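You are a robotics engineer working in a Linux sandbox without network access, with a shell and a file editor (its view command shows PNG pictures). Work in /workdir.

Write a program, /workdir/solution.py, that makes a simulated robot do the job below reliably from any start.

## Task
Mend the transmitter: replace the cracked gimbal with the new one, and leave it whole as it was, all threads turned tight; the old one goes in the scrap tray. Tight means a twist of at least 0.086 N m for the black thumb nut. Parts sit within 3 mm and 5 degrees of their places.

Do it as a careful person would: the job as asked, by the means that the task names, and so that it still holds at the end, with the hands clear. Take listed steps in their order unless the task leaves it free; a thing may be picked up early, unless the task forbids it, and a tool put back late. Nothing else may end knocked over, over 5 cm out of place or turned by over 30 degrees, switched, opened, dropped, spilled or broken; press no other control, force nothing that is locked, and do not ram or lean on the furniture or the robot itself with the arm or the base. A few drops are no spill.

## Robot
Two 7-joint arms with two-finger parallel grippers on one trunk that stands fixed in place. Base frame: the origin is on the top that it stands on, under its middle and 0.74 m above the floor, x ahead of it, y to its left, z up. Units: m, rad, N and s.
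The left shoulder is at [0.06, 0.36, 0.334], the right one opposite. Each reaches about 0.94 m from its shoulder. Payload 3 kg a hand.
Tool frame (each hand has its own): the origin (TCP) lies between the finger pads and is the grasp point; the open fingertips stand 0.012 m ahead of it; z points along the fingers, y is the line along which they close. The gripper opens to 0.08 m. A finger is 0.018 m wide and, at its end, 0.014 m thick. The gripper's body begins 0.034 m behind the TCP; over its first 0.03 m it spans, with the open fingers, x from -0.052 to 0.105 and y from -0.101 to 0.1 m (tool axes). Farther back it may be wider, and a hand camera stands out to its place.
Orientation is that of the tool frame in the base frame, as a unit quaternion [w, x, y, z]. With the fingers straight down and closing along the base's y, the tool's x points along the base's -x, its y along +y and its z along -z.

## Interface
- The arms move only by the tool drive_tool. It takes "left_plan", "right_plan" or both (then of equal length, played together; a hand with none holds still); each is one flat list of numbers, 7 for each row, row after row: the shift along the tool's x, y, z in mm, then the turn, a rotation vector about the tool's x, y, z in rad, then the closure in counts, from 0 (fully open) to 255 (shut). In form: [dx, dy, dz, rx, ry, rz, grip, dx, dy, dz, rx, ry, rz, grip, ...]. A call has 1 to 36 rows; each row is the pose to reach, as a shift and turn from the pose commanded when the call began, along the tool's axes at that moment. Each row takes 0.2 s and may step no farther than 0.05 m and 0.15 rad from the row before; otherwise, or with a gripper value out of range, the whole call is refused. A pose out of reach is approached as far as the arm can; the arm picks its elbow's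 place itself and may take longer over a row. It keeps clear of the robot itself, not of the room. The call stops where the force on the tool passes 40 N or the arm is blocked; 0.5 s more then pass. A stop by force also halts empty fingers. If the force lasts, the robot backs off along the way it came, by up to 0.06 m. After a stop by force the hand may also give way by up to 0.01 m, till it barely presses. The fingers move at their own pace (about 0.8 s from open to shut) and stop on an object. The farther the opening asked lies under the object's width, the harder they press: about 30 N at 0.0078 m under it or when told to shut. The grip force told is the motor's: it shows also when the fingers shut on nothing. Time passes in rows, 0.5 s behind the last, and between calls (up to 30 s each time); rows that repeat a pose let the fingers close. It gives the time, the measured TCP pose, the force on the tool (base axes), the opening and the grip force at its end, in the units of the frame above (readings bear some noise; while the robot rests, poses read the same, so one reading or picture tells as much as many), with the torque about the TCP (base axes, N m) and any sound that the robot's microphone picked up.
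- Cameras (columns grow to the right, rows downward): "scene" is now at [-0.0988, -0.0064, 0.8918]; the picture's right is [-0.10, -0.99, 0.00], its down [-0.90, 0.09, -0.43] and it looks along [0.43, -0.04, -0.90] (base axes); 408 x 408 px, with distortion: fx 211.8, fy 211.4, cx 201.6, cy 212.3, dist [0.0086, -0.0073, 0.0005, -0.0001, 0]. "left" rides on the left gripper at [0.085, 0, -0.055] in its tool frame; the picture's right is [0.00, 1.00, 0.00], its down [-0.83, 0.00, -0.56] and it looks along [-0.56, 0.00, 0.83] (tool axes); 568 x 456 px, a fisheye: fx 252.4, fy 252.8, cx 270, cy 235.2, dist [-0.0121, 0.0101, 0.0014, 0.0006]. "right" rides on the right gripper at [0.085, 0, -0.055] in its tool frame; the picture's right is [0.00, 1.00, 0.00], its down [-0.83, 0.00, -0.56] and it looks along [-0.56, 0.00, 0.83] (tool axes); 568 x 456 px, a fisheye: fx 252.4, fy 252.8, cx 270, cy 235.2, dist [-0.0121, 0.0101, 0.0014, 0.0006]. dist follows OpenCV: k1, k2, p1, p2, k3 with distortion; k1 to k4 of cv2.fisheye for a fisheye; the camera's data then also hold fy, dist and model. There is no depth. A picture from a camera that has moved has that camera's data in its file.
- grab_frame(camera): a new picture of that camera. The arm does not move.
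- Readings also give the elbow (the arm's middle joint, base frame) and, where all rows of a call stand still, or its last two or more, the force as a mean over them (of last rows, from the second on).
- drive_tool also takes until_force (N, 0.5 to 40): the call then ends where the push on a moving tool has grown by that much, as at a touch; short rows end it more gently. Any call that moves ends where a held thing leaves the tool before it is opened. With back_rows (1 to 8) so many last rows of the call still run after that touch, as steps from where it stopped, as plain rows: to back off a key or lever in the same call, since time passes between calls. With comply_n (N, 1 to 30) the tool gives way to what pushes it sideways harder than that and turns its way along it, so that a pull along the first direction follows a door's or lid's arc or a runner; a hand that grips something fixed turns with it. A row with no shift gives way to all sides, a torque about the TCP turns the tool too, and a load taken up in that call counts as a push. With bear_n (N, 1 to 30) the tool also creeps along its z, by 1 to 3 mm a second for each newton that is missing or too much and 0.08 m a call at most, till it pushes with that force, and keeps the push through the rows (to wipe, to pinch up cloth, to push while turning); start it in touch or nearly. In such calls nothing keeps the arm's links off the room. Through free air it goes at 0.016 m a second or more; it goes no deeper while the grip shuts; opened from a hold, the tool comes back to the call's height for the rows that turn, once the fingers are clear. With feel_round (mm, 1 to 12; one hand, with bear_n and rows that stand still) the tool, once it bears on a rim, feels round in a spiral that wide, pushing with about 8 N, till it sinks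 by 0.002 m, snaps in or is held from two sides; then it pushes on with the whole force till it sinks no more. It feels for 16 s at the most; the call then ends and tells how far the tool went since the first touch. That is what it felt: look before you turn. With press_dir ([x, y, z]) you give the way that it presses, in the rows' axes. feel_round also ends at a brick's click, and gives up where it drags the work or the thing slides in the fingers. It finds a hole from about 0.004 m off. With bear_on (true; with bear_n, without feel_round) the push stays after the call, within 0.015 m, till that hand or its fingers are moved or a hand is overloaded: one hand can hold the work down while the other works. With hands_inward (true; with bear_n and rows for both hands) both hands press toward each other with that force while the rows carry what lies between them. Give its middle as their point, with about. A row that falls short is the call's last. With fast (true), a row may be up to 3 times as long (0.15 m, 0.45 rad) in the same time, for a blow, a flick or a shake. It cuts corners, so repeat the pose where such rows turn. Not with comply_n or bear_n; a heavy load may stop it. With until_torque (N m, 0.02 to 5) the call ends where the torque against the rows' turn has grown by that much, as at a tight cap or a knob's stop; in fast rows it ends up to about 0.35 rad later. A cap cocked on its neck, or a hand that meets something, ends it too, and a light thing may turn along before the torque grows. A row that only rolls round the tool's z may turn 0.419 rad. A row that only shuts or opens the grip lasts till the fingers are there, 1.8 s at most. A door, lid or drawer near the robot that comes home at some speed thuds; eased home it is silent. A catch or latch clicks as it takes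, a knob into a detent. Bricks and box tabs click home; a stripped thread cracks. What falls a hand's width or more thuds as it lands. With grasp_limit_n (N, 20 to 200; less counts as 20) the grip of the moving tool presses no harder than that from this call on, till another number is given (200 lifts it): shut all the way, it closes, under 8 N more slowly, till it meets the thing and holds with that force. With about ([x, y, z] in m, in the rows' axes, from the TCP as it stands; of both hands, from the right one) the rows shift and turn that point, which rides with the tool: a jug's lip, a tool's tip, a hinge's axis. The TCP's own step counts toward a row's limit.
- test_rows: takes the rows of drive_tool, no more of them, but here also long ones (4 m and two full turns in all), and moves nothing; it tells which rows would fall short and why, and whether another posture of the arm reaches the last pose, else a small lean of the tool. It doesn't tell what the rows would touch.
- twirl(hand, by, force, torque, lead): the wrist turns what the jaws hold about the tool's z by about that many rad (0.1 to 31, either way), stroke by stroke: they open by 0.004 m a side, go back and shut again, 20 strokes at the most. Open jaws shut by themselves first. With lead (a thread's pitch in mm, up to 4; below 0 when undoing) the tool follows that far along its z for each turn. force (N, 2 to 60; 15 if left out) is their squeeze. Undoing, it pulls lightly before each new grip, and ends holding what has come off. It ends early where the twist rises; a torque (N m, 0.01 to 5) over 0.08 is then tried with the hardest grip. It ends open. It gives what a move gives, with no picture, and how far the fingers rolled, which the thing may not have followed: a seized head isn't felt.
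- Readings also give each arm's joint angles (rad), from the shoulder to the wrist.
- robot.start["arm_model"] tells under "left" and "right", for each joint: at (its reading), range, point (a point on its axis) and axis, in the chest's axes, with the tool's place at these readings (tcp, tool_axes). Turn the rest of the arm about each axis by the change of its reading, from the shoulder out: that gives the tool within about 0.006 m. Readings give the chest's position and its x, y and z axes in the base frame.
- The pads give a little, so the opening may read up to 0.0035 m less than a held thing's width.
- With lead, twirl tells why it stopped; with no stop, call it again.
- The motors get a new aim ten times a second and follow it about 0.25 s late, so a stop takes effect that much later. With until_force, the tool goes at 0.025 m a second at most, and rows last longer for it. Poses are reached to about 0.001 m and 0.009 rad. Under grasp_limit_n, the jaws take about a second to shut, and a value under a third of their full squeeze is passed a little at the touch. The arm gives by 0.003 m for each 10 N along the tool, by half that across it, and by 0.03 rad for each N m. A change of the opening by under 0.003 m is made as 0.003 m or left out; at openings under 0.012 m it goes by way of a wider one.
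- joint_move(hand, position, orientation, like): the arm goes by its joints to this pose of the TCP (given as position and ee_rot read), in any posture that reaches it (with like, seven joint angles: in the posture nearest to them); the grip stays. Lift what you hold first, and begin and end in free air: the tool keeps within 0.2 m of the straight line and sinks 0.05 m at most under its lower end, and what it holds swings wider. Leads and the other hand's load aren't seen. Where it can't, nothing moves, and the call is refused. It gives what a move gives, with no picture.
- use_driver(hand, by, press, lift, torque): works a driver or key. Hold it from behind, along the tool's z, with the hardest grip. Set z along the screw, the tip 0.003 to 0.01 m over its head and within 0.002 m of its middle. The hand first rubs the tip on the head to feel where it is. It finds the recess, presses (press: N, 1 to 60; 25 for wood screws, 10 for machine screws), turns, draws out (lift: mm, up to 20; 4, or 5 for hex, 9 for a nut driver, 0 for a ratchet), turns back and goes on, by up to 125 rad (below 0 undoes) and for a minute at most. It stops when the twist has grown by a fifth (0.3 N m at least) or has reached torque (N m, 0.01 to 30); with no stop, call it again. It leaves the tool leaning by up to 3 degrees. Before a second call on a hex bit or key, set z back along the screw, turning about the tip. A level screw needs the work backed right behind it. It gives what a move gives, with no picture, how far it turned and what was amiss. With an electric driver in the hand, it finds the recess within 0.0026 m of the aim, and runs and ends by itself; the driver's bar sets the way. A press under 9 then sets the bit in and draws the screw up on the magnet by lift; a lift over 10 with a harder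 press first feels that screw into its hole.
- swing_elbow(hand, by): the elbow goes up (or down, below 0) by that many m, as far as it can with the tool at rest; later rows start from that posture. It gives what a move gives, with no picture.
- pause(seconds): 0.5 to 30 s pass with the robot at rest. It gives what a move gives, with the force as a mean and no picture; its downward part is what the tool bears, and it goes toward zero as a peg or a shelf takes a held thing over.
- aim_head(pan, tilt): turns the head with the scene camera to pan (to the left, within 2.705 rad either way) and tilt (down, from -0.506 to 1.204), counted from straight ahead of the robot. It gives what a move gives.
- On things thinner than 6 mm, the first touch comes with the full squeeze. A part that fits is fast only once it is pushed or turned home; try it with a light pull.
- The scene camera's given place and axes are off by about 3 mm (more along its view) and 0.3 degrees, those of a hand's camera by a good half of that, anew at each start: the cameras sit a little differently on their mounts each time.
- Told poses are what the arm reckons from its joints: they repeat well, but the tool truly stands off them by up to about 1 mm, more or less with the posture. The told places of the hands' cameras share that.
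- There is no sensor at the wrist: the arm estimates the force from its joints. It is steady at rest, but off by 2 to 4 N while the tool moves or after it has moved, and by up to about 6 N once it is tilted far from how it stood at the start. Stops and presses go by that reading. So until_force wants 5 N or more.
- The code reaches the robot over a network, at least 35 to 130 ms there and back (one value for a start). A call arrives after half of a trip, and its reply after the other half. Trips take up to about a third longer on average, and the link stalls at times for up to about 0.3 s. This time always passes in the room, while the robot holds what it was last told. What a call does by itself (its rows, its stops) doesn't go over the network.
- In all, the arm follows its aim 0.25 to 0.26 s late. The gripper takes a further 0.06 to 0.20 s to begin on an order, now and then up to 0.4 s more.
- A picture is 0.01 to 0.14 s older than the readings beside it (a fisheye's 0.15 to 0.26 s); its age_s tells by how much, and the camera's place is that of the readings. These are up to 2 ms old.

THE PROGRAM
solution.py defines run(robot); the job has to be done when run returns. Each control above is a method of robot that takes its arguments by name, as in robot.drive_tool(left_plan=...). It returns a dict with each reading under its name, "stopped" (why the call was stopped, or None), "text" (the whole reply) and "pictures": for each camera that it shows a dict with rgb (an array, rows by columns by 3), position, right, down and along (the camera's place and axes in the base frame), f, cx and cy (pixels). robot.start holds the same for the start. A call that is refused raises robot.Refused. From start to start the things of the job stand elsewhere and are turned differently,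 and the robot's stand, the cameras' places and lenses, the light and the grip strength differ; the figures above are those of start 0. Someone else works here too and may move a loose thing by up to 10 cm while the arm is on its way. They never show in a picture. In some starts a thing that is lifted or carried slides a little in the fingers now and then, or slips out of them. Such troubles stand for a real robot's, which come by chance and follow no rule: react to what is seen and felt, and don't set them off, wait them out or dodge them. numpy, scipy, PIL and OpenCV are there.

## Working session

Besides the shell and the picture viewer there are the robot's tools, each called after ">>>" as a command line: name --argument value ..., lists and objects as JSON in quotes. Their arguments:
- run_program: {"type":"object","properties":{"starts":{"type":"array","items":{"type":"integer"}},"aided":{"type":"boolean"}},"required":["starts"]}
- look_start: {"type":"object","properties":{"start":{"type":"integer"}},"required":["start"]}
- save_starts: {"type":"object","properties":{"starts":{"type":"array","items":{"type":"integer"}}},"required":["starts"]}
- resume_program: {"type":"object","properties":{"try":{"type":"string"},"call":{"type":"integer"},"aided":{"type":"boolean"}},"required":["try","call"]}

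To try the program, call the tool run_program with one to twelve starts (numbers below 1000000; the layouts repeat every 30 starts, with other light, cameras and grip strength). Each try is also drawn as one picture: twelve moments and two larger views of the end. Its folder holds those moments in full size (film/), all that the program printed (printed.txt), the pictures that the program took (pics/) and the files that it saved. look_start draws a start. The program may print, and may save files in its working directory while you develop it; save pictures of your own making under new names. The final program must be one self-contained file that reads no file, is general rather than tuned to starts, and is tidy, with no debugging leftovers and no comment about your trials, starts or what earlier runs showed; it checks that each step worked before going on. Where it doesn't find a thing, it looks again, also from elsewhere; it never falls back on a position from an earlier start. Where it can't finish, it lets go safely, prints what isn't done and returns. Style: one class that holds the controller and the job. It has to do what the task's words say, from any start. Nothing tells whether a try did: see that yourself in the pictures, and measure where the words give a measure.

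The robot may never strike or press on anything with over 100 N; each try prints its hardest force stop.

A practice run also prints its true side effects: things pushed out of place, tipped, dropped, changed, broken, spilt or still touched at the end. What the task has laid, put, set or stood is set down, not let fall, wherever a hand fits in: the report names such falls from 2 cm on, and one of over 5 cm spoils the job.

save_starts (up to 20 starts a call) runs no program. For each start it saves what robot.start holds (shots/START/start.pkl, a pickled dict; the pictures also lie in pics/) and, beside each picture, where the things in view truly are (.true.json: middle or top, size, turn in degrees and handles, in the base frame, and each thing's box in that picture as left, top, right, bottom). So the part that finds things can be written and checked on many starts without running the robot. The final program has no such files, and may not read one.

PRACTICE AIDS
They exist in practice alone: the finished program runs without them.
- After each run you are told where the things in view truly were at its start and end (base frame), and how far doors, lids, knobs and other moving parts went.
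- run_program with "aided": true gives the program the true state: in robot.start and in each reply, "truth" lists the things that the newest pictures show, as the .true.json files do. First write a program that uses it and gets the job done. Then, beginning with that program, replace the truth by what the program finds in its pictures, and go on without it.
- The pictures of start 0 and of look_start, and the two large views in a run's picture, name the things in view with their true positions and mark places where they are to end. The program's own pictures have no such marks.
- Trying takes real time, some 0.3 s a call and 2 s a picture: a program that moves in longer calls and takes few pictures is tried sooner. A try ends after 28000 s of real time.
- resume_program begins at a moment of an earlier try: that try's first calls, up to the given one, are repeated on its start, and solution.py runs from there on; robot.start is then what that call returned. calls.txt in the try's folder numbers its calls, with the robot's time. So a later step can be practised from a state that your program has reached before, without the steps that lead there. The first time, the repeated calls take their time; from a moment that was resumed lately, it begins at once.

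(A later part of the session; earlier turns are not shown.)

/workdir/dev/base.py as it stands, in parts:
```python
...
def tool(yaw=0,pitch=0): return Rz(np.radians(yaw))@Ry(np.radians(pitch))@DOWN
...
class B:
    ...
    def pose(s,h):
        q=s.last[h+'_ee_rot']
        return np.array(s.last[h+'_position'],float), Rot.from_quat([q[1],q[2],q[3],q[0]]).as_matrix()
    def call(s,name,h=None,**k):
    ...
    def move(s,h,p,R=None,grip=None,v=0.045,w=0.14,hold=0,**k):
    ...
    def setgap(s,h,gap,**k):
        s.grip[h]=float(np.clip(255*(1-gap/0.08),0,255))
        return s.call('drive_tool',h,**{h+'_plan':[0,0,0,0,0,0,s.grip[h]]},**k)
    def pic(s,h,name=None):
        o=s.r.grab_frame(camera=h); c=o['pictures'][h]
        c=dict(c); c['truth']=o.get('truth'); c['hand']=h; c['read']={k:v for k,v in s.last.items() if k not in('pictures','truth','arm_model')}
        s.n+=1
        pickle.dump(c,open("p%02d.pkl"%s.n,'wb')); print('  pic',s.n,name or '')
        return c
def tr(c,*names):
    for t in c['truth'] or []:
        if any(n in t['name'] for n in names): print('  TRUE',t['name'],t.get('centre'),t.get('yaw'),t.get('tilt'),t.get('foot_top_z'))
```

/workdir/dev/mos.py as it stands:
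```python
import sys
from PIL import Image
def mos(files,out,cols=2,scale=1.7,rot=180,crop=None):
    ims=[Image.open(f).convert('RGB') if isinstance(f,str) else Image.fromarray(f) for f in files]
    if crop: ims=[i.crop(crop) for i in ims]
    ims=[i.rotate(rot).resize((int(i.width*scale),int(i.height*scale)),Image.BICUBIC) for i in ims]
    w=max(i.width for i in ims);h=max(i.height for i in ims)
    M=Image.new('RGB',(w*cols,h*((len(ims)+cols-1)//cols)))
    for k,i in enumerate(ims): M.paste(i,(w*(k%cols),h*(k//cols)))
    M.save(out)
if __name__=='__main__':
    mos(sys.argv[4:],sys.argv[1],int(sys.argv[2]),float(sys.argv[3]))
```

>>> resume_program --try "007_start2" --call 85 --aided true

```text
start 2: the program ran to its end; ended at 378 s after 55 calls; force stops 0; side effects: tx gimbal new is still touched; picture: runs/008_start2/film.png
truly, at the start (base frame, m): new gimbal middle [0.219, -0.17, 0.042], turned 117.0 degrees; right gimbal middle [0.278, 0.034, 0.048], turned -90.0 degrees; gimbal clamp middle [0.278, 0.08, 0.053], turned -90.0 degrees; white face shell middle [0.27, 0.08, 0.05], turned -90.0 degrees; black thumb nut middle [0.226, 0.146, 0.058], turned -90.0 degrees; black thumb nut middle [0.226, 0.014, 0.058], turned -90.0 degrees; cracked gimbal middle [0.278, 0.126, 0.048], turned -90.0 degrees; scrap tray top [0.336, -0.16, 0.014], turned 90.0 degrees; transmitter leaflet middle [0.586, 0.018, 0.133], turned -95.0 degrees; green repair board middle [0.315, 0.08, 0.01], turned -90.0 degrees; transmitter lower shell middle [0.284, 0.08, 0.036], turned -90.0 degrees; orange fuse middle [0.397, 0.495, 0.02], turned -90.0 degrees; blue pack lid middle [0.327, 0.485, 0.017], turned -90.0 degrees; scrap tray middle [0.336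, -0.16, 0.024], turned -90.0 degrees
truly, at the end (base frame, m): new gimbal middle [0.278, 0.125, 0.047], turned -90.0 degrees; right gimbal middle [0.277, 0.034, 0.048], turned -90.0 degrees; gimbal clamp middle [0.405, 0.2, 0.017], turned -90.0 degrees; white face shell middle [0.307, 0.28, 0.026], turned -90.0 degrees; black thumb nut middle [0.41, -0.055, 0.016], turned 114.0 degrees; black thumb nut middle [0.36, -0.055, 0.016], turned 67.0 degrees; cracked gimbal middle [0.336, -0.16, 0.046], turned -90.0 degrees; scrap tray top [0.336, -0.16, 0.014], turned 90.0 degrees; transmitter lower shell middle [0.284, 0.079, 0.036], turned -90.0 degrees; green repair board middle [0.315, 0.08, 0.01], turned -90.0 degrees; scrap tray middle [0.336, -0.16, 0.024], turned -90.0 degrees; transmitter leaflet middle [0.586, 0.018, 0.133], turned -95.0 degrees; blue pack lid middle [0.327, 0.485, 0.017], turned -90.0 degrees; orange fuse middle [0.397, 0.495, 0.02], turned -90.0 degrees; orange t-shirt middle [0.183, -0.672, 0.04], its own corners (two of the hem, then the upper outer ends) [[0.193, -0.555, 0.002], [0.202, -0.683, 0.002], [0.079, -0.571, 0.002], [0.254, -0.599, 0.001]], the middle of its top edge [0.159, -0.806, 0.005], 13% lying open

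drive r 354.0 p [320.5 125.4  95.2] yaw -0.1 z [-14.9   0. ] F [0.1, -0.9, -0.5] Tz 0.05 gap 0.08 0.0 q [0.31 2.11 0.13 0.91]
  pic 12 pocket
drive r 355.8 p [277.3 149.8 100.3] yaw 90.2 z [-0.2 -0.2] F [-1.3, 0.3, -0.1] Tz 0.16 gap 0.08 0.1 q [ 0.47  2.19 -0.36 -0.15]
  pic 13 pocket
drive r 359.3 p [ 449.  -420.   299.4] yaw 0.1 z [-0.1  0.2] F [-2.0, 0.2, -0.4] Tz 0.04 gap 0.08 0.0 q [-0.01  2.6  -0.   -0.15]
drive l 361.2 p [419.9 449.6 329.6] yaw -0.1 z [0.1 0.2] F [-0.7, -1.3, 0.9] Tz -0.07 gap 0.08 0.1 q [ 0.07  2.62  0.04 -0.28]
drive l 363.6 p [379.2 149.5 200.4] yaw -40.1 z [0.3 0.1] F [1.8, 0.2, 0.3] Tz 0.03 gap 0.08 0.0 q [ 0.48  2.75  0.22 -0.27]
drive l 366.1 p [ 217.7 -170.3  102.6] yaw -153.0 z [0.1 0.1] F [-0.3, -0.1, 0.5] Tz -0.1 gap 0.08 0.1 q [ 0.66  2.18 -0.53 -1.02]
  pic 14 
  TRUE new gimbal [0.219, -0.17, 0.042] 117.0 0 [0.01, 0.073]
drive l 367.4 p [ 219.  -170.    42.6] yaw -152.9 z [0.1 0.1] F [-2.4, -1.7, 2.4] Tz 0.07 gap 0.071 0.1 q [ 0.55  2.14 -0.65 -0.94]
  pic 15 
drive l 369.1 p [ 218.8 -169.9   42.8] yaw -153.0 z [0.1 0.1] F [-2.3, -1.9, 2.6] Tz 0.05 gap 0.0492 40.9 q [ 0.55  2.14 -0.65 -0.94]
  pic 16 
  TRUE new gimbal [0.219, -0.171, 0.042] 117.0 0 [0.01, 0.073]
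drive l 370.2 p [ 217.9 -169.4  127.3] yaw -152.9 z [0.1 0.1] F [-0.7, -1.4, 0.9] Tz -0.11 gap 0.0492 41.0 q [ 0.71  2.19 -0.48 -1.06]
  pic 17 
drive l 372.4 p [276.5 125.6 126.7] yaw 0.3 z [0. 0.] F [0.3, -1.3, 2.1] Tz -0.08 gap 0.0492 40.4 q [0.55 2.97 0.32 0.61]
  pic 18 
drive l 373.7 p [276.7 124.4  74. ] yaw -0.1 z [ 0.2 -0.1] F [0.6, -2.4, 0.9] Tz -0.1 gap 0.0492 41.1 q [ 0.59  2.96 -0.14  0.92]
  pic 19 
  TRUE new gimbal [0.278, 0.124, 0.072] -90.0 0 [0.04, 0.104]
  TRUE transmitter lower shell [0.283, 0.079, 0.036] -90.0 0 [0.01, 0.061]
drive l 375.8 p [277.3 124.9  56.8] yaw -0.1 z [ 0.2 -0. ] F [-1.6, -1.3, 1.2] Tz -0.01 gap 0.0492 40.3 q [ 0.38  2.92 -0.49  1.18]
     ["stopped in row 8 (left hand): the force on the tool changed by as much as was asked; the commanded pose now lies on the row's line, as far along as the tool got"]
  pic 20 
  TRUE new gimbal [0.279, 0.125, 0.055] -90.0 0 [0.023, 0.087]
  TRUE transmitter lower shell [0.283, 0.079, 0.036] -90.0 0 [0.01, 0.061]
drive l 378.3 p [277.  124.6  49.2] yaw -0.0 z [0. 0.] F [-3.8, 1.3, 17.5] Tz 0.18 gap 0.0492 40.8 q [ 0.29  2.91 -0.58  1.24]
  pic 21 
  TRUE new gimbal [0.278, 0.125, 0.047] -90.0 0 [0.016, 0.079]
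  TRUE transmitter lower shell [0.284, 0.079, 0.036] -90.0 0 [0.01, 0.061]
```

```bash
cd /workdir; R=$(ls -d runs/* | tail -1); echo $R; cat $R/printed.txt | head -150; tail -3 $R/calls.txt; python dev/mos.py pics/a.png 3 1.1 $(ls $R/pics/*t.png | tail -9);  python dev/mos.py pics/b.png 3 1.1 $(ls $R/pics/*t.png | tail -20 | head -11 | sed '3d;9d')
```

```text
runs/008_start2
drive r 326.1 p [277.1  78.4 101.3] yaw -0.5 z [-0.1  0.2] F [-1.6, 1.5, 0.9] Tz 0.19 gap 0.0244 0.1 q [ 0.28  2.44 -0.16  1.23]
  pic 1 
drive r 327.3 p [276.8  79.1  64.7] yaw 0.0 z [-0.1 -0.1] F [-2.2, -3.3, 9.7] Tz 0.17 gap 0.0246 0.4 q [ 0.23  2.41 -0.22  1.27]
drive r 328.5 p [277.1  79.3  63.5] yaw 0.0 z [-0.1 -0.1] F [-2.0, -1.0, 6.7] Tz 0.18 gap 0.0112 41.4 q [ 0.23  2.41 -0.23  1.28]
  pic 2 
  TRUE gimbal clamp [0.278, 0.08, 0.053] -90.0 0 [0.046, 0.06]
drive r 329.7 p [276.5  79.   71.5] yaw 0.0 z [-0.1 -0.1] F [-0.6, 0.3, -0.8] Tz 0.04 gap 0.0112 40.9 q [ 0.24  2.42 -0.21  1.26]
drive r 330.5 p [276.2  78.4 106.5] yaw 0.0 z [-0.1 -0.1] F [-0.7, 1.7, -1.7] Tz 0.11 gap 0.0112 40.9 q [ 0.28  2.43 -0.15  1.22]
  pic 3 
  TRUE gimbal clamp [0.277, 0.079, 0.096] -90.0 0 [0.089, 0.103]
drive r 331.9 p [404.8 199.2 104.8] yaw 0.0 z [-0.2 -0.1] F [-1.0, 1.3, -1.8] Tz 0.07 gap 0.0112 41.2 q [ 0.22  1.78 -0.19  1.14]
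drive r 332.8 p [404.4 200.2  31.5] yaw -0.0 z [-0.1  0. ] F [-1.5, 0.5, 0.1] Tz -0.02 gap 0.0112 41.5 q [ 0.19  1.74 -0.22  1.16]
drive r 334.3 p [404.7 200.2  27.4] yaw -0.0 z [-0.1  0. ] F [-1.7, 0.0, 1.2] Tz 0.08 gap 0.0112 41.5 q [ 0.18  1.74 -0.22  1.16]
     ["stopped in row 4 (right hand): the force on the tool changed by as much as was asked; the commanded pose now lies on the row's line, as far along as the tool got"]
  pic 4 
  TRUE gimbal clamp [0.405, 0.2, 0.017] -90.0 0 [0.01, 0.024]
drive r 335.6 p [405.  199.2  27.4] yaw -0.0 z [-0.1  0. ] F [-0.9, -0.7, 0.4] Tz 0.08 gap 0.0304 0.0 q [ 0.18  1.74 -0.22  1.16]
drive r 336.5 p [404.9 199.1  85.8] yaw -0.0 z [-0.1  0. ] F [0.0, 0.0, -0.3] Tz 0.14 gap 0.0612 0.3 q [ 0.21  1.78 -0.2   1.14]
  pic 5 
drive r 337.4 p [405.1 199.4 116. ] yaw -0.0 z [-0.1  0. ] F [-1.6, -0.2, 0.2] Tz 0.11 gap 0.0612 0.0 q [ 0.22  1.78 -0.18  1.13]
drive r 338.7 p [277.  124.3 103.6] yaw 0.0 z [0.1 0.1] F [-1.4, 0.8, -0.5] Tz 0.15 gap 0.0612 0.1 q [ 0.26  2.29 -0.18  1.28]
  pic 6 
  TRUE cracked gimbal [0.277, 0.126, 0.048] -90.0 0 [0.016, 0.079]
drive r 340.0 p [276.7 124.5  48.7] yaw 0.0 z [-0.1 -0.1] F [-1.0, -0.7, 1.0] Tz 0.31 gap 0.0612 0.1 q [ 0.21  2.26 -0.24  1.32]
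drive r 341.6 p [276.6 124.5  48.8] yaw -0.0 z [-0.1  0. ] F [-0.9, -0.9, 0.9] Tz 0.31 gap 0.0492 40.9 q [ 0.21  2.26 -0.24  1.32]
  pic 7 
  TRUE cracked gimbal [0.277, 0.125, 0.048] -90.0 0 [0.016, 0.079]
drive r 343.6 p [277.2 124.6  61.3] yaw -0.0 z [-0.1  0. ] F [-0.4, 0.1, -1.1] Tz 0.1 gap 0.0492 40.7 q [ 0.22  2.27 -0.23  1.31]
  pic 8 
  TRUE cracked gimbal [0.277, 0.125, 0.06] -90.0 0 [0.028, 0.091]
  TRUE transmitter lower shell [0.283, 0.079, 0.036] -90.0 0 [0.01, 0.061]
drive r 344.7 p [277.  124.4 123.2] yaw 0.0 z [-0.1 -0.1] F [-0.4, 0.4, -0.6] Tz 0.11 gap 0.0492 40.8 q [ 0.28  2.29 -0.15  1.25]
  pic 9 
drive r 346.8 p [ 334.9 -160.9  123.6] yaw -0.1 z [-0.1  0. ] F [-0.4, 0.3, -1.1] Tz 0.1 gap 0.0492 40.6 q [0.1  2.92 0.04 0.6 ]
  pic 10 
drive r 347.9 p [ 334.4 -160.9   52.1] yaw -0.0 z [-0.1  0. ] F [-1.5, 0.6, -0.9] Tz 0.13 gap 0.0492 41.2 q [ 0.06  2.88 -0.09  0.69]
drive r 349.4 p [ 335.4 -160.7   46.9] yaw -0.0 z [-0.1  0. ] F [-0.7, 1.4, 0.1] Tz 0.17 gap 0.0492 41.5 q [ 0.05  2.88 -0.1   0.7 ]
     ["stopped in row 5 (right hand): the force on the tool changed by as much as was asked; the commanded pose now lies on the row's line, as far along as the tool got"]
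drive r 350.8 p [ 335.4 -160.8   46.8] yaw -0.0 z [-0.1  0. ] F [-0.8, 1.4, -0.5] Tz 0.18 gap 0.058 0.0 q [ 0.05  2.88 -0.1   0.7 ]
drive r 351.8 p [ 335.3 -160.1  116.4] yaw -0.0 z [0. 0.] F [-0.2, 0.3, 0.3] Tz 0.08 gap 0.058 0.0 q [0.14 2.92 0.05 0.59]
  pic 11 
  TRUE cracked gimbal [0.336, -0.16, 0.046] -90.0 0 [0.014, 0.077]
  TRUE scrap tray None 90.0 None None
  TRUE scrap tray [0.336, -0.16, 0.024] -90.0 0 [0.01, 0.038]
drive r 354.0 p [320.5 125.4  95.2] yaw -0.1 z [-14.9   0. ] F [0.1, -0.9, -0.5] Tz 0.05 gap 0.08 0.0 q [0.31 2.11 0.13 0.91]
  pic 12 pocket
drive r 355.8 p [277.3 149.8 100.3] yaw 90.2 z [-0.2 -0.2] F [-1.3, 0.3, -0.1] Tz 0.16 gap 0.08 0.1 q [ 0.47  2.19 -0.36 -0.15]
  pic 13 pocket
drive r 359.3 p [ 449.  -420.   299.4] yaw 0.1 z [-0.1  0.2] F [-2.0, 0.2, -0.4] Tz 0.04 gap 0.08 0.0 q [-0.01  2.6  -0.   -0.15]
drive l 361.2 p [419.9 449.6 329.6] yaw -0.1 z [0.1 0.2] F [-0.7, -1.3, 0.9] Tz -0.07 gap 0.08 0.1 q [ 0.07  2.62  0.04 -0.28]
drive l 363.6 p [379.2 149.5 200.4] yaw -40.1 z [0.3 0.1] F [1.8, 0.2, 0.3] Tz 0.03 gap 0.08 0.0 q [ 0.48  2.75  0.22 -0.27]
drive l 366.1 p [ 217.7 -170.3  102.6] yaw -153.0 z [0.1 0.1] F [-0.3, -0.1, 0.5] Tz -0.1 gap 0.08 0.1 q [ 0.66  2.18 -0.53 -1.02]
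  pic 14 
  TRUE new gimbal [0.219, -0.17, 0.042] 117.0 0 [0.01, 0.073]
drive l 367.4 p [ 219.  -170.    42.6] yaw -152.9 z [0.1 0.1] F [-2.4, -1.7, 2.4] Tz 0.07 gap 0.071 0.1 q [ 0.55  2.14 -0.65 -0.94]
  pic 15 
drive l 369.1 p [ 218.8 -169.9   42.8] yaw -153.0 z [0.1 0.1] F [-2.3, -1.9, 2.6] Tz 0.05 gap 0.0492 40.9 q [ 0.55  2.14 -0.65 -0.94]
  pic 16 
  TRUE new gimbal [0.219, -0.171, 0.042] 117.0 0 [0.01, 0.073]
drive l 370.2 p [ 217.9 -169.4  127.3] yaw -152.9 z [0.1 0.1] F [-0.7, -1.4, 0.9] Tz -0.11 gap 0.0492 41.0 q [ 0.71  2.19 -0.48 -1.06]
  pic 17 
drive l 372.4 p [276.5 125.6 126.7] yaw 0.3 z [0. 0.] F [0.3, -1.3, 2.1] Tz -0.08 gap 0.0492 40.4 q [0.55 2.97 0.32 0.61]
  pic 18 
drive l 373.7 p [276.7 124.4  74. ] yaw -0.1 z [ 0.2 -0.1] F [0.6, -2.4, 0.9] Tz -0.1 gap 0.0492 41.1 q [ 0.59  2.96 -0.14  0.92]
  pic 19 
  TRUE new gimbal [0.278, 0.124, 0.072] -90.0 0 [0.04, 0.104]
  TRUE transmitter lower shell [0.283, 0.079, 0.036] -90.0 0 [0.01, 0.061]
drive l 375.8 p [277.3 124.9  56.8] yaw -0.1 z [ 0.2 -0. ] F [-1.6, -1.3, 1.2] Tz -0.01 gap 0.0492 40.3 q [ 0.38  2.92 -0.49  1.18]
     ["stopped in row 8 (left hand): the force on the tool changed by as much as was asked; the commanded pose now lies on the row's line, as far along as the tool got"]
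  pic 20 
  TRUE new gimbal [0.279, 0.125, 0.055] -90.0 0 [0.023, 0.087]
  TRUE transmitter lower shell [0.283, 0.079, 0.036] -90.0 0 [0.01, 0.061]
drive l 378.3 p [277.  124.6  49.2] yaw -0.0 z [0. 0.] F [-3.8, 1.3, 17.5] Tz 0.18 gap 0.0492 40.8 q [ 0.29  2.91 -0.58  1.24]
  pic 21 
  TRUE new gimbal [0.278, 0.125, 0.047] -90.0 0 [0.016, 0.079]
  TRUE transmitter lower shell [0.284, 0.079, 0.036] -90.0 0 [0.01, 0.061]
138 375.9 s grab_frame
139 378.3 s drive_tool
140 378.4 s grab_frame
```

View /workdir/pics/a.png

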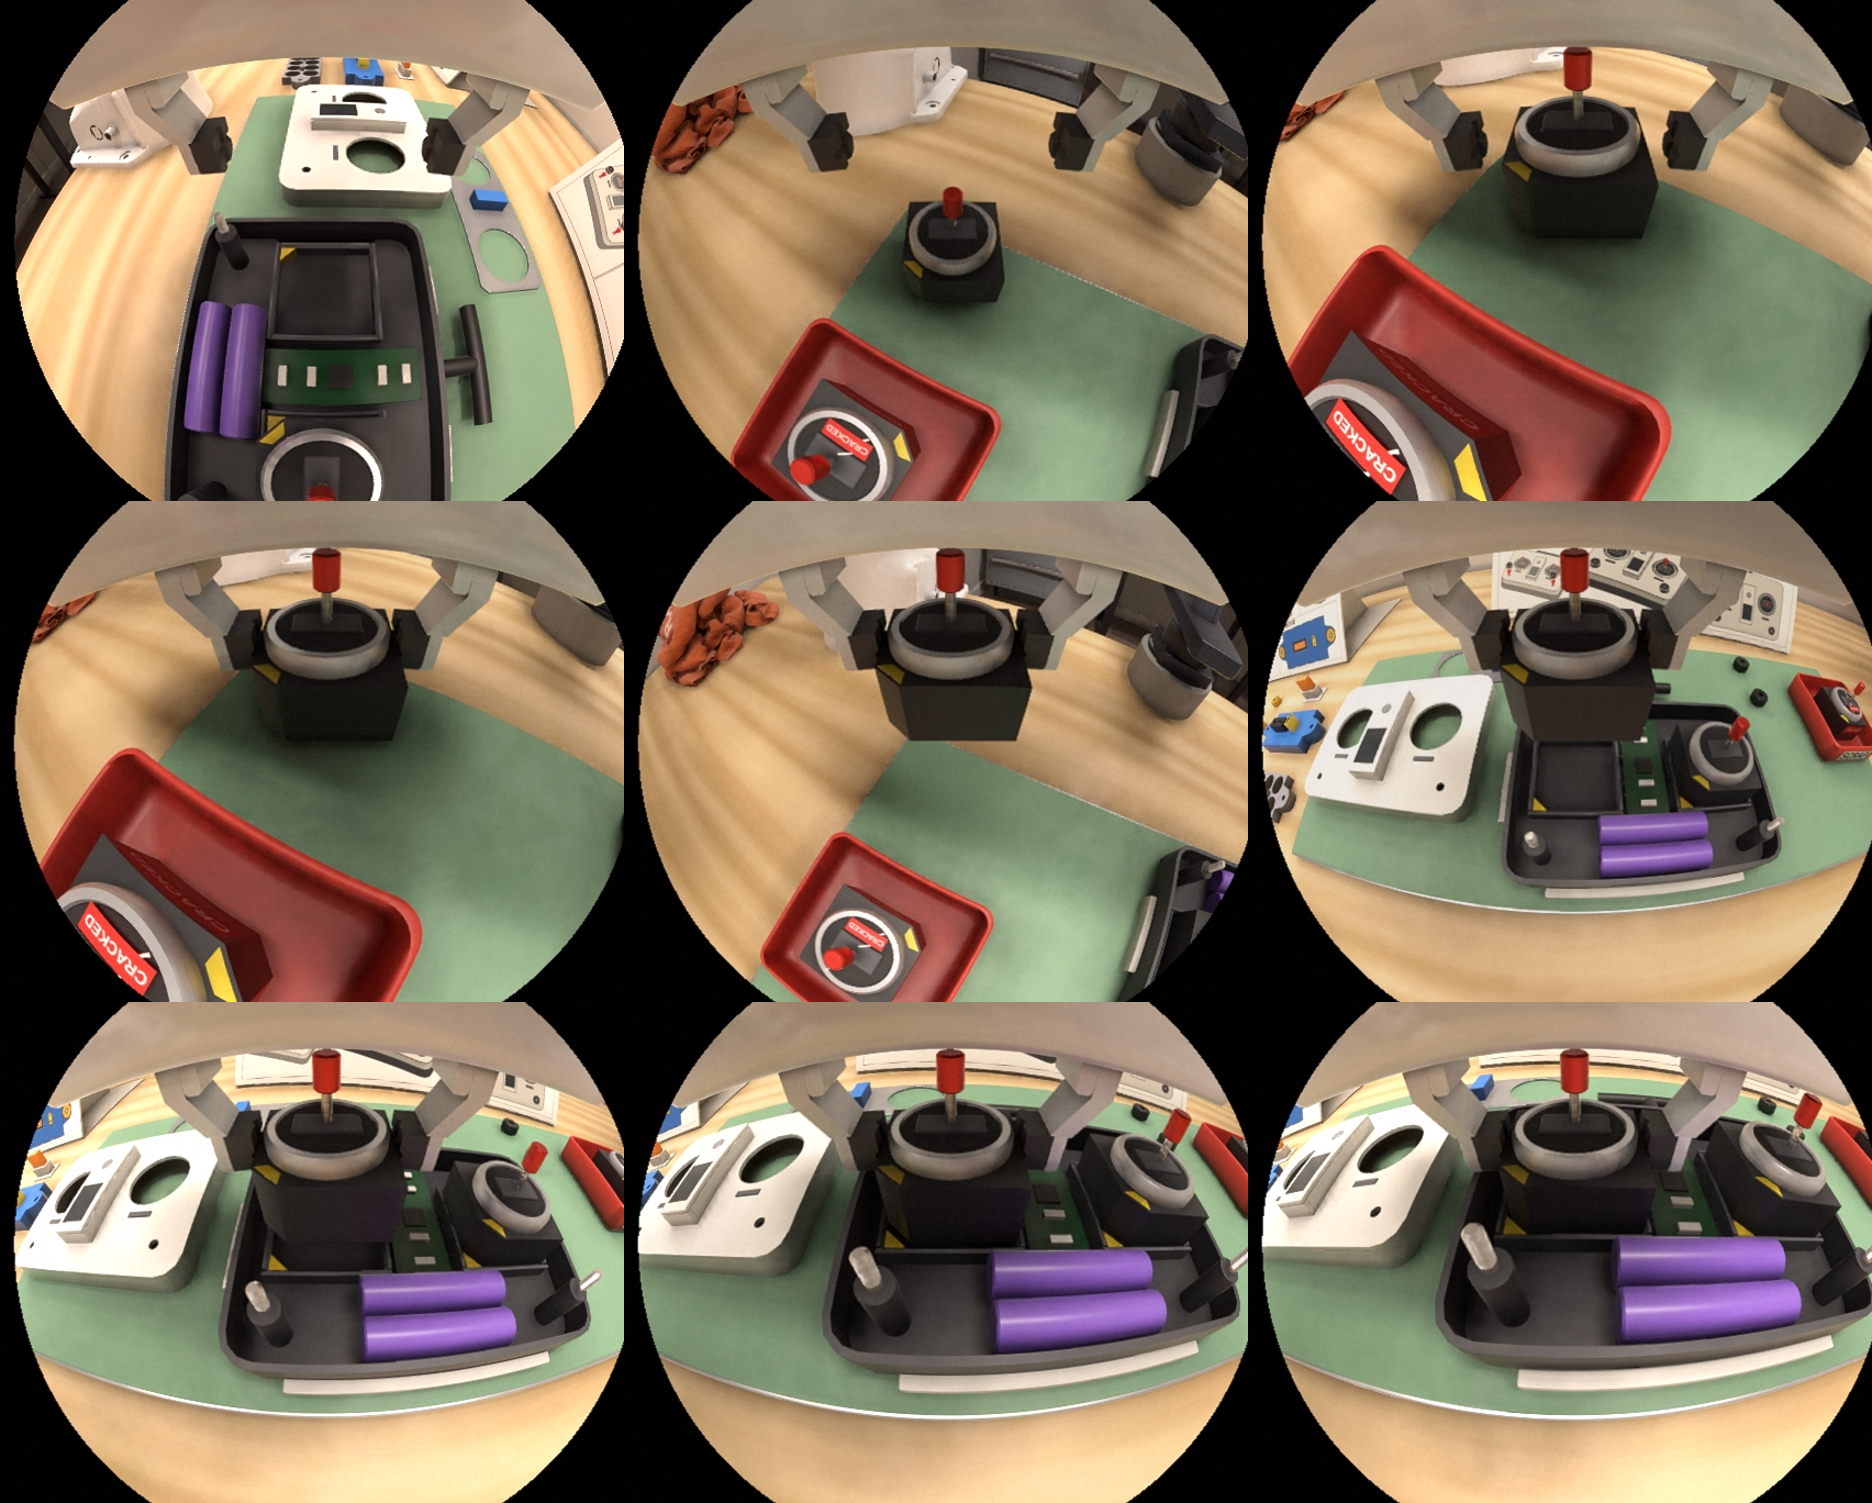

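View /workdir/pics/b.png

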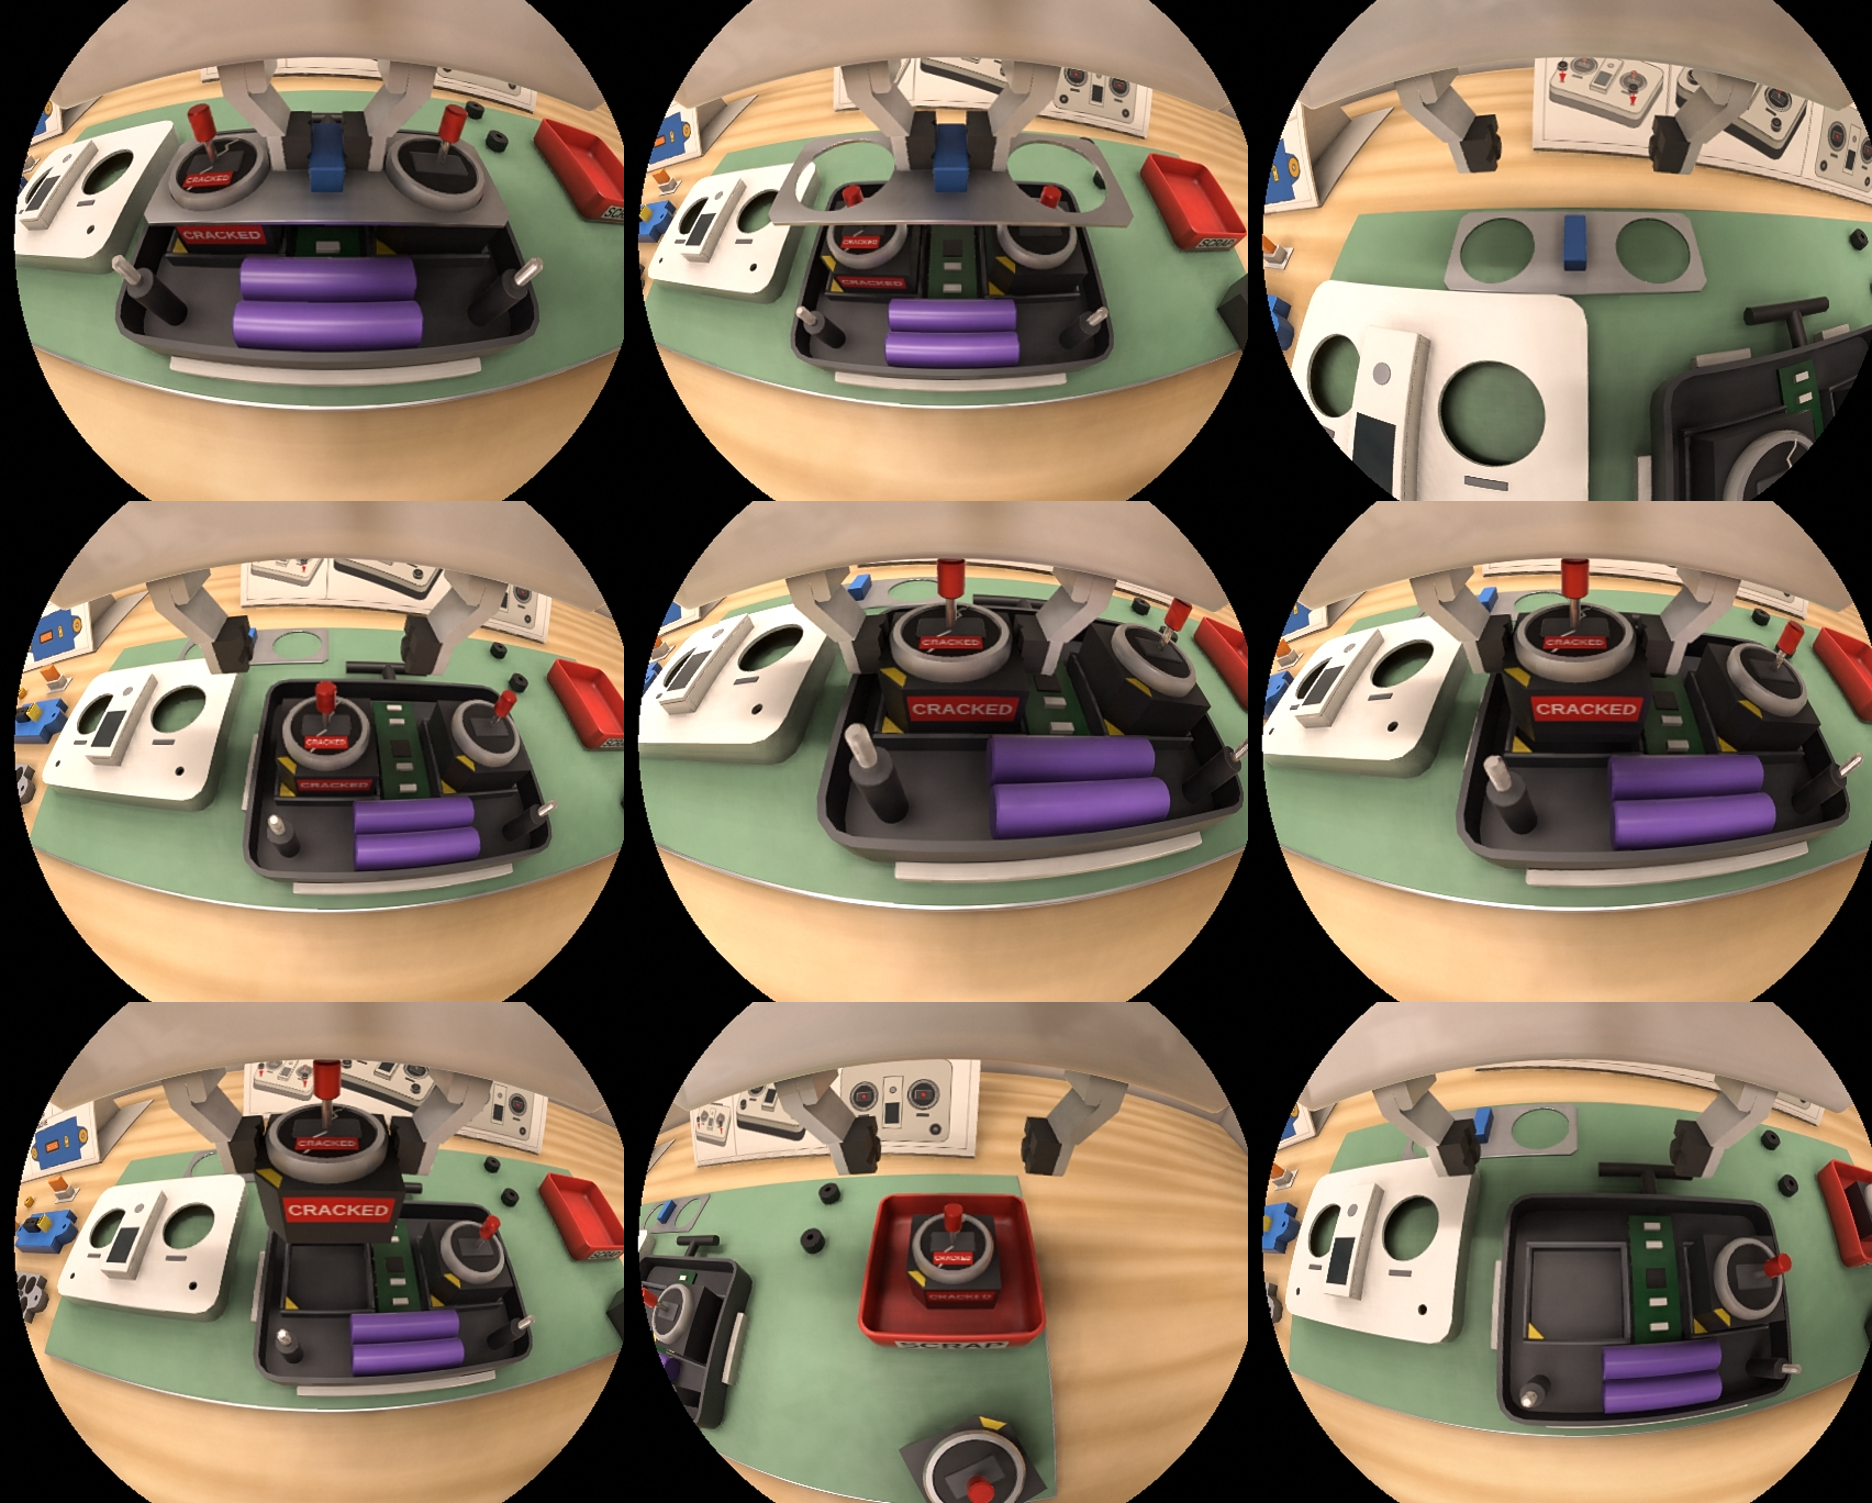

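```bash
cd /workdir; cat dev/base.py - > solution.py <<'E'
def get(c,n):
    return [t for t in c['truth'] if t['name']==n and 'centre' in t][0]
def run(robot):
    b=B(robot); h='left'; Z=np.array([0,0,1.])
    b.move(h,b.cmd[h][0]+0.005*Z); b.cmd[h]=b.pose(h)
    b.setgap(h,0.058); b.move(h,b.cmd[h][0]+0.07*Z); b.pic(h)
    b.move(h,[0.42,0.25,0.25],tool(0)); b.move(h,[0.42,0.5,0.36],tool(20)); b.move(h,[0.33,0.70,0.38],tool(45))
    h='right'
    b.move(h,[0.36,-0.15,0.2],tool(0),grip=197)
    P=np.array([0.405,0.20,0.0275])
    b.move(h,P+0.08*Z); b.move(h,P,v=0.02); b.setgap(h,0); b.move(h,P+0.08*Z)
    C=np.array([0.2775,0.0795,0.0635])
    b.move(h,C+0.044*Z); b.move(h,C+0.010*Z); tr(b.pic(h),'clamp')
    b.move(h,C-0.004*Z,v=0.003,until_force=6); tr(b.pic(h),'clamp')
    b.setgap(h,0.018); b.move(h,C+0.045*Z); tr(b.pic(h),'gimbal')
    P=np.array([0.299,0.28,0.043])
    b.move(h,P+0.06*Z,grip=128); b.move(h,P,v=0.02); b.setgap(h,0); b.move(h,P+0.08*Z)
    S=np.array([0.2615,0.079,0.067])
    b.move(h,S+0.056*Z); b.move(h,S+0.017*Z); tr(b.pic(h),'shell')
    b.move(h,S-0.004*Z,v=0.003,until_force=6); tr(b.pic(h),'shell')
    if b.pose(h)[0][2]>0.069: return
    b.setgap(h,0.038); b.move(h,S+0.04*Z); tr(b.pic(h),'shell')
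    for k,(P,N) in enumerate((([0.36,-0.055,0.025],[0.2255,0.013,0.072]),([0.41,-0.055,0.025],[0.2265,0.145,0.072]))):
        P=np.array(P);N=np.array(N)
        b.move(h,P+0.08*Z,tool(),grip=172); op=172
        b.move(h,P+0.03*Z); b.pic(h); b.move(h,P,v=0.015); b.pic(h); b.setgap(h,0); b.move(h,P+0.085*Z); b.pic(h)
        b.move(h,N+0.038*Z,tool(130)); b.move(h,N+0.038*Z,tool(265)); b.move(h,N+0.008*Z); tr(b.pic(h),'black','lower')
        b.move(h,N-0.004*Z,v=0.002,until_force=5); tr(b.pic(h),'black','lower')
        if b.pose(h)[0][2]>0.0735:
            b.move(h,b.cmd[h][0],hold=3,bear_n=8,feel_round=3); tr(b.pic(h),'black','lower')
        if b.pose(h)[0][2]>0.0735: return
        for i in range(6):
            A=5.2; n=13
            rows=[[0,0,0,0,0,0,255]]+[[0,0,0,0,0,A*k/n,255] for k in range(1,n+1)]+[[0,0,0,0,0,A,op]]+[[0,0,0,0,0,A*k/n,op] for k in range(n-1,-1,-1)]+[[0,0,0.64,0,0,0,op]]
            o=b.call('drive_tool',h,right_plan=[x for r in rows for x in r],**({'until_torque':0.06} if k else {}))
            tr(b.pic(h),'black')
            if o['stopped']: return
            b.cmd[h]=(b.cmd[h][0]-[0,0,0.00064],b.cmd[h][1])
        if k==0:
            b.call('twirl',hand=h,by=14,lead=0.8,torque=0.13); tr(b.pic(h),'black')
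            b.call('twirl',hand=h,by=1,lead=0.8,torque=0.13); tr(b.pic(h),'black')
            b.move(h,b.cmd[h][0]+0.04*Z); b.pic(h)
        else:
            for i in range(3):
                b.setgap(h,0.0125)
                o=b.call('drive_tool',h,right_plan=[x for j in range(1,27) for x in [0,0,0,0,0,0.2*j,b.grip[h]]],until_torque=0.06); tr(b.pic(h),'black')
                if o['stopped']: break
                b.setgap(h,0.026)
                b.call('drive_tool',h,right_plan=[x for j in range(1,14) for x in [0,0,0,0,0,-0.4*j,b.grip[h]]]+[0,0,0.6,0,0,-5.2,b.grip[h]])
            b.setgap(h,0.026); b.call('pause',h,seconds=1.0); b.setgap(h,0);  b.call('pause',h,seconds=1.0)
            for i in range(10):
                o=b.call('drive_tool',h,right_plan=[0,0,0,0,0,0.1,255]*3); print(o['right_ft_torque']); tr(b.pic(h),'black')
E
```

```text
(no output)
```

>>> resume_program --try "008_start2" --call 140 --aided true

```text
start 2: the program crashed; ended at 526 s after 79 calls; force stops 0; side effects: tx nut1 is still touched; picture: runs/009_start2/film.png
truly, at the start (base frame, m): new gimbal middle [0.219, -0.17, 0.042], turned 117.0 degrees; right gimbal middle [0.278, 0.034, 0.048], turned -90.0 degrees; gimbal clamp middle [0.278, 0.08, 0.053], turned -90.0 degrees; white face shell middle [0.27, 0.08, 0.05], turned -90.0 degrees; black thumb nut middle [0.226, 0.146, 0.058], turned -90.0 degrees; black thumb nut middle [0.226, 0.014, 0.058], turned -90.0 degrees; cracked gimbal middle [0.278, 0.126, 0.048], turned -90.0 degrees; scrap tray top [0.336, -0.16, 0.014], turned 90.0 degrees; transmitter leaflet middle [0.586, 0.018, 0.133], turned -95.0 degrees; green repair board middle [0.315, 0.08, 0.01], turned -90.0 degrees; transmitter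 lower shell middle [0.284, 0.08, 0.036], turned -90.0 degrees; orange fuse middle [0.397, 0.495, 0.02], turned -90.0 degrees; blue pack lid middle [0.327, 0.485, 0.017], turned -90.0 degrees; scrap tray middle [0.336, -0.16, 0.024], turned -90.0 degrees
truly, at the end (base frame, m): new gimbal middle [0.277, 0.125, 0.048], turned -90.0 degrees; right gimbal middle [0.278, 0.034, 0.048], turned -90.0 degrees; gimbal clamp middle [0.278, 0.08, 0.053], turned -89.0 degrees; white face shell middle [0.269, 0.079, 0.05], turned -89.0 degrees; black thumb nut middle [0.225, 0.145, 0.063], turned 18.0 degrees; black thumb nut middle [0.226, 0.013, 0.058], turned -51.0 degrees; cracked gimbal middle [0.335, -0.161, 0.046], turned -90.0 degrees; scrap tray top [0.336, -0.16, 0.014], turned 90.0 degrees; transmitter lower shell middle [0.283, 0.079, 0.036], turned -90.0 degrees; green repair board middle [0.315, 0.08, 0.01], turned -90.0 degrees; scrap tray middle [0.336, -0.16, 0.024], turned -90.0 degrees; grey cell spacer middle [0.24, 0.485, 0.01], turned -90.0 degrees; blue pack lid middle [0.327, 0.485, 0.017], turned -90.0 degrees; battery pack leaflet middle [0.554, 0.67, 0.133], turned -90.0 degrees; transmitter leaflet middle [0.586, 0.018, 0.133], turned -95.0 degrees; gold thumb nut middle [0.342, 0.608, 0.006], turned -90.0 degrees
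.92]
  pic 22 
drive r 511.4 p [410.2 -55.5  25.1] yaw -0.1 z [-0.2  0.2] F [-0.8, 1.1, 0.4] Tz 0.21 gap 0.026 0.0 q [ 0.2   2.47 -0.33  0.96]
  pic 23 
drive r 512.6 p [409.9 -55.5  25.1] yaw -0.1 z [-0.1  0.2] F [-0.6, 1.0, 0.5] Tz 0.21 gap 0.0154 40.4 q [ 0.2   2.47 -0.33  0.96]
drive r 513.6 p [410.3 -55.  110.1] yaw -0.1 z [-0.1  0.2] F [-0.7, 1.5, 0.3] Tz 0.06 gap 0.0154 41.1 q [ 0.35  2.52 -0.15  0.82]
  pic 24 
drive r 515.8 p [226.1 145.4 109.7] yaw 129.7 z [-0.3 -0. ] F [0.1, 1.4, 0.2] Tz 0.14 gap 0.0154 41.2 q [ 0.75  2.26 -0.55 -0.64]
drive r 517.9 p [226.9 145.3 109.7] yaw -95.7 z [0. 0.] F [-1.6, 1.7, 1.0] Tz 0.07 gap 0.0154 41.3 q [ 1.11  2.22 -0.96 -2.73]
drive r 518.6 p [226.4 145.4  80.3] yaw -94.9 z [-0.2  0. ] F [-0.2, 0.6, 0.9] Tz 0.17 gap 0.0154 41.5 q [ 1.03  2.2  -1.02 -2.7 ]
  pic 25 
  TRUE black thumb nut [0.227, 0.146, 0.07] 18.0 0 [0.063, 0.076]
  TRUE black thumb nut [0.226, 0.013, 0.058] -51.0 0 [0.052, 0.064]
  TRUE transmitter lower shell [0.284, 0.079, 0.036] -90.0 0 [0.01, 0.061]
drive r 519.9 p [226.6 145.3  77.8] yaw -94.9 z [-0.2  0. ] F [0.5, 0.3, 1.0] Tz 0.16 gap 0.0154 41.0 q [ 1.02  2.2  -1.02 -2.7 ]
     ["stopped in row 3 (right hand): the force on the tool changed by as much as was asked; the commanded pose now lies on the row's line, as far along as the tool got"]
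  pic 26 
  TRUE black thumb nut [0.227, 0.146, 0.067] 18.0 0 [0.061, 0.073]
  TRUE black thumb nut [0.226, 0.013, 0.058] -51.0 0 [0.052, 0.064]
  TRUE transmitter lower shell [0.284, 0.079, 0.036] -90.0 0 [0.01, 0.061]
drive r 526.4 p [224.6 144.1  73.7] yaw -94.9 z [0.  0.3] F [0.4, 1.9, 1.6] Tz 0.18 gap 0.0154 41.1 q [ 1.01  2.21 -1.04 -2.69]
     ['the right tool went since the first touch: [-0.0019, -0.0012, -0.004]', 'stopped in row 4 (right hand): it sank and bears again, or is held from two sides; the commanded pose is now the measured one']
Traceback (most recent call last):
  File "solution.py", line 98, in run
    b.move(h,b.cmd[h][0],hold=3,bear_n=8,feel_round=3); tr(b.pic(h),'black','lower')
    ~~~~~~^^^^^^^^^^^^^^^^^^^^^^^^^^^^^^^^^^^^^^^^^^^^
  File "solution.py", line 54, in move
    if 'until_force' not in k: raise RuntimeError('stopped')
                               ^^^^^^^^^^^^^^^^^^^^^^^^^^^^^
RuntimeError: stopped
```

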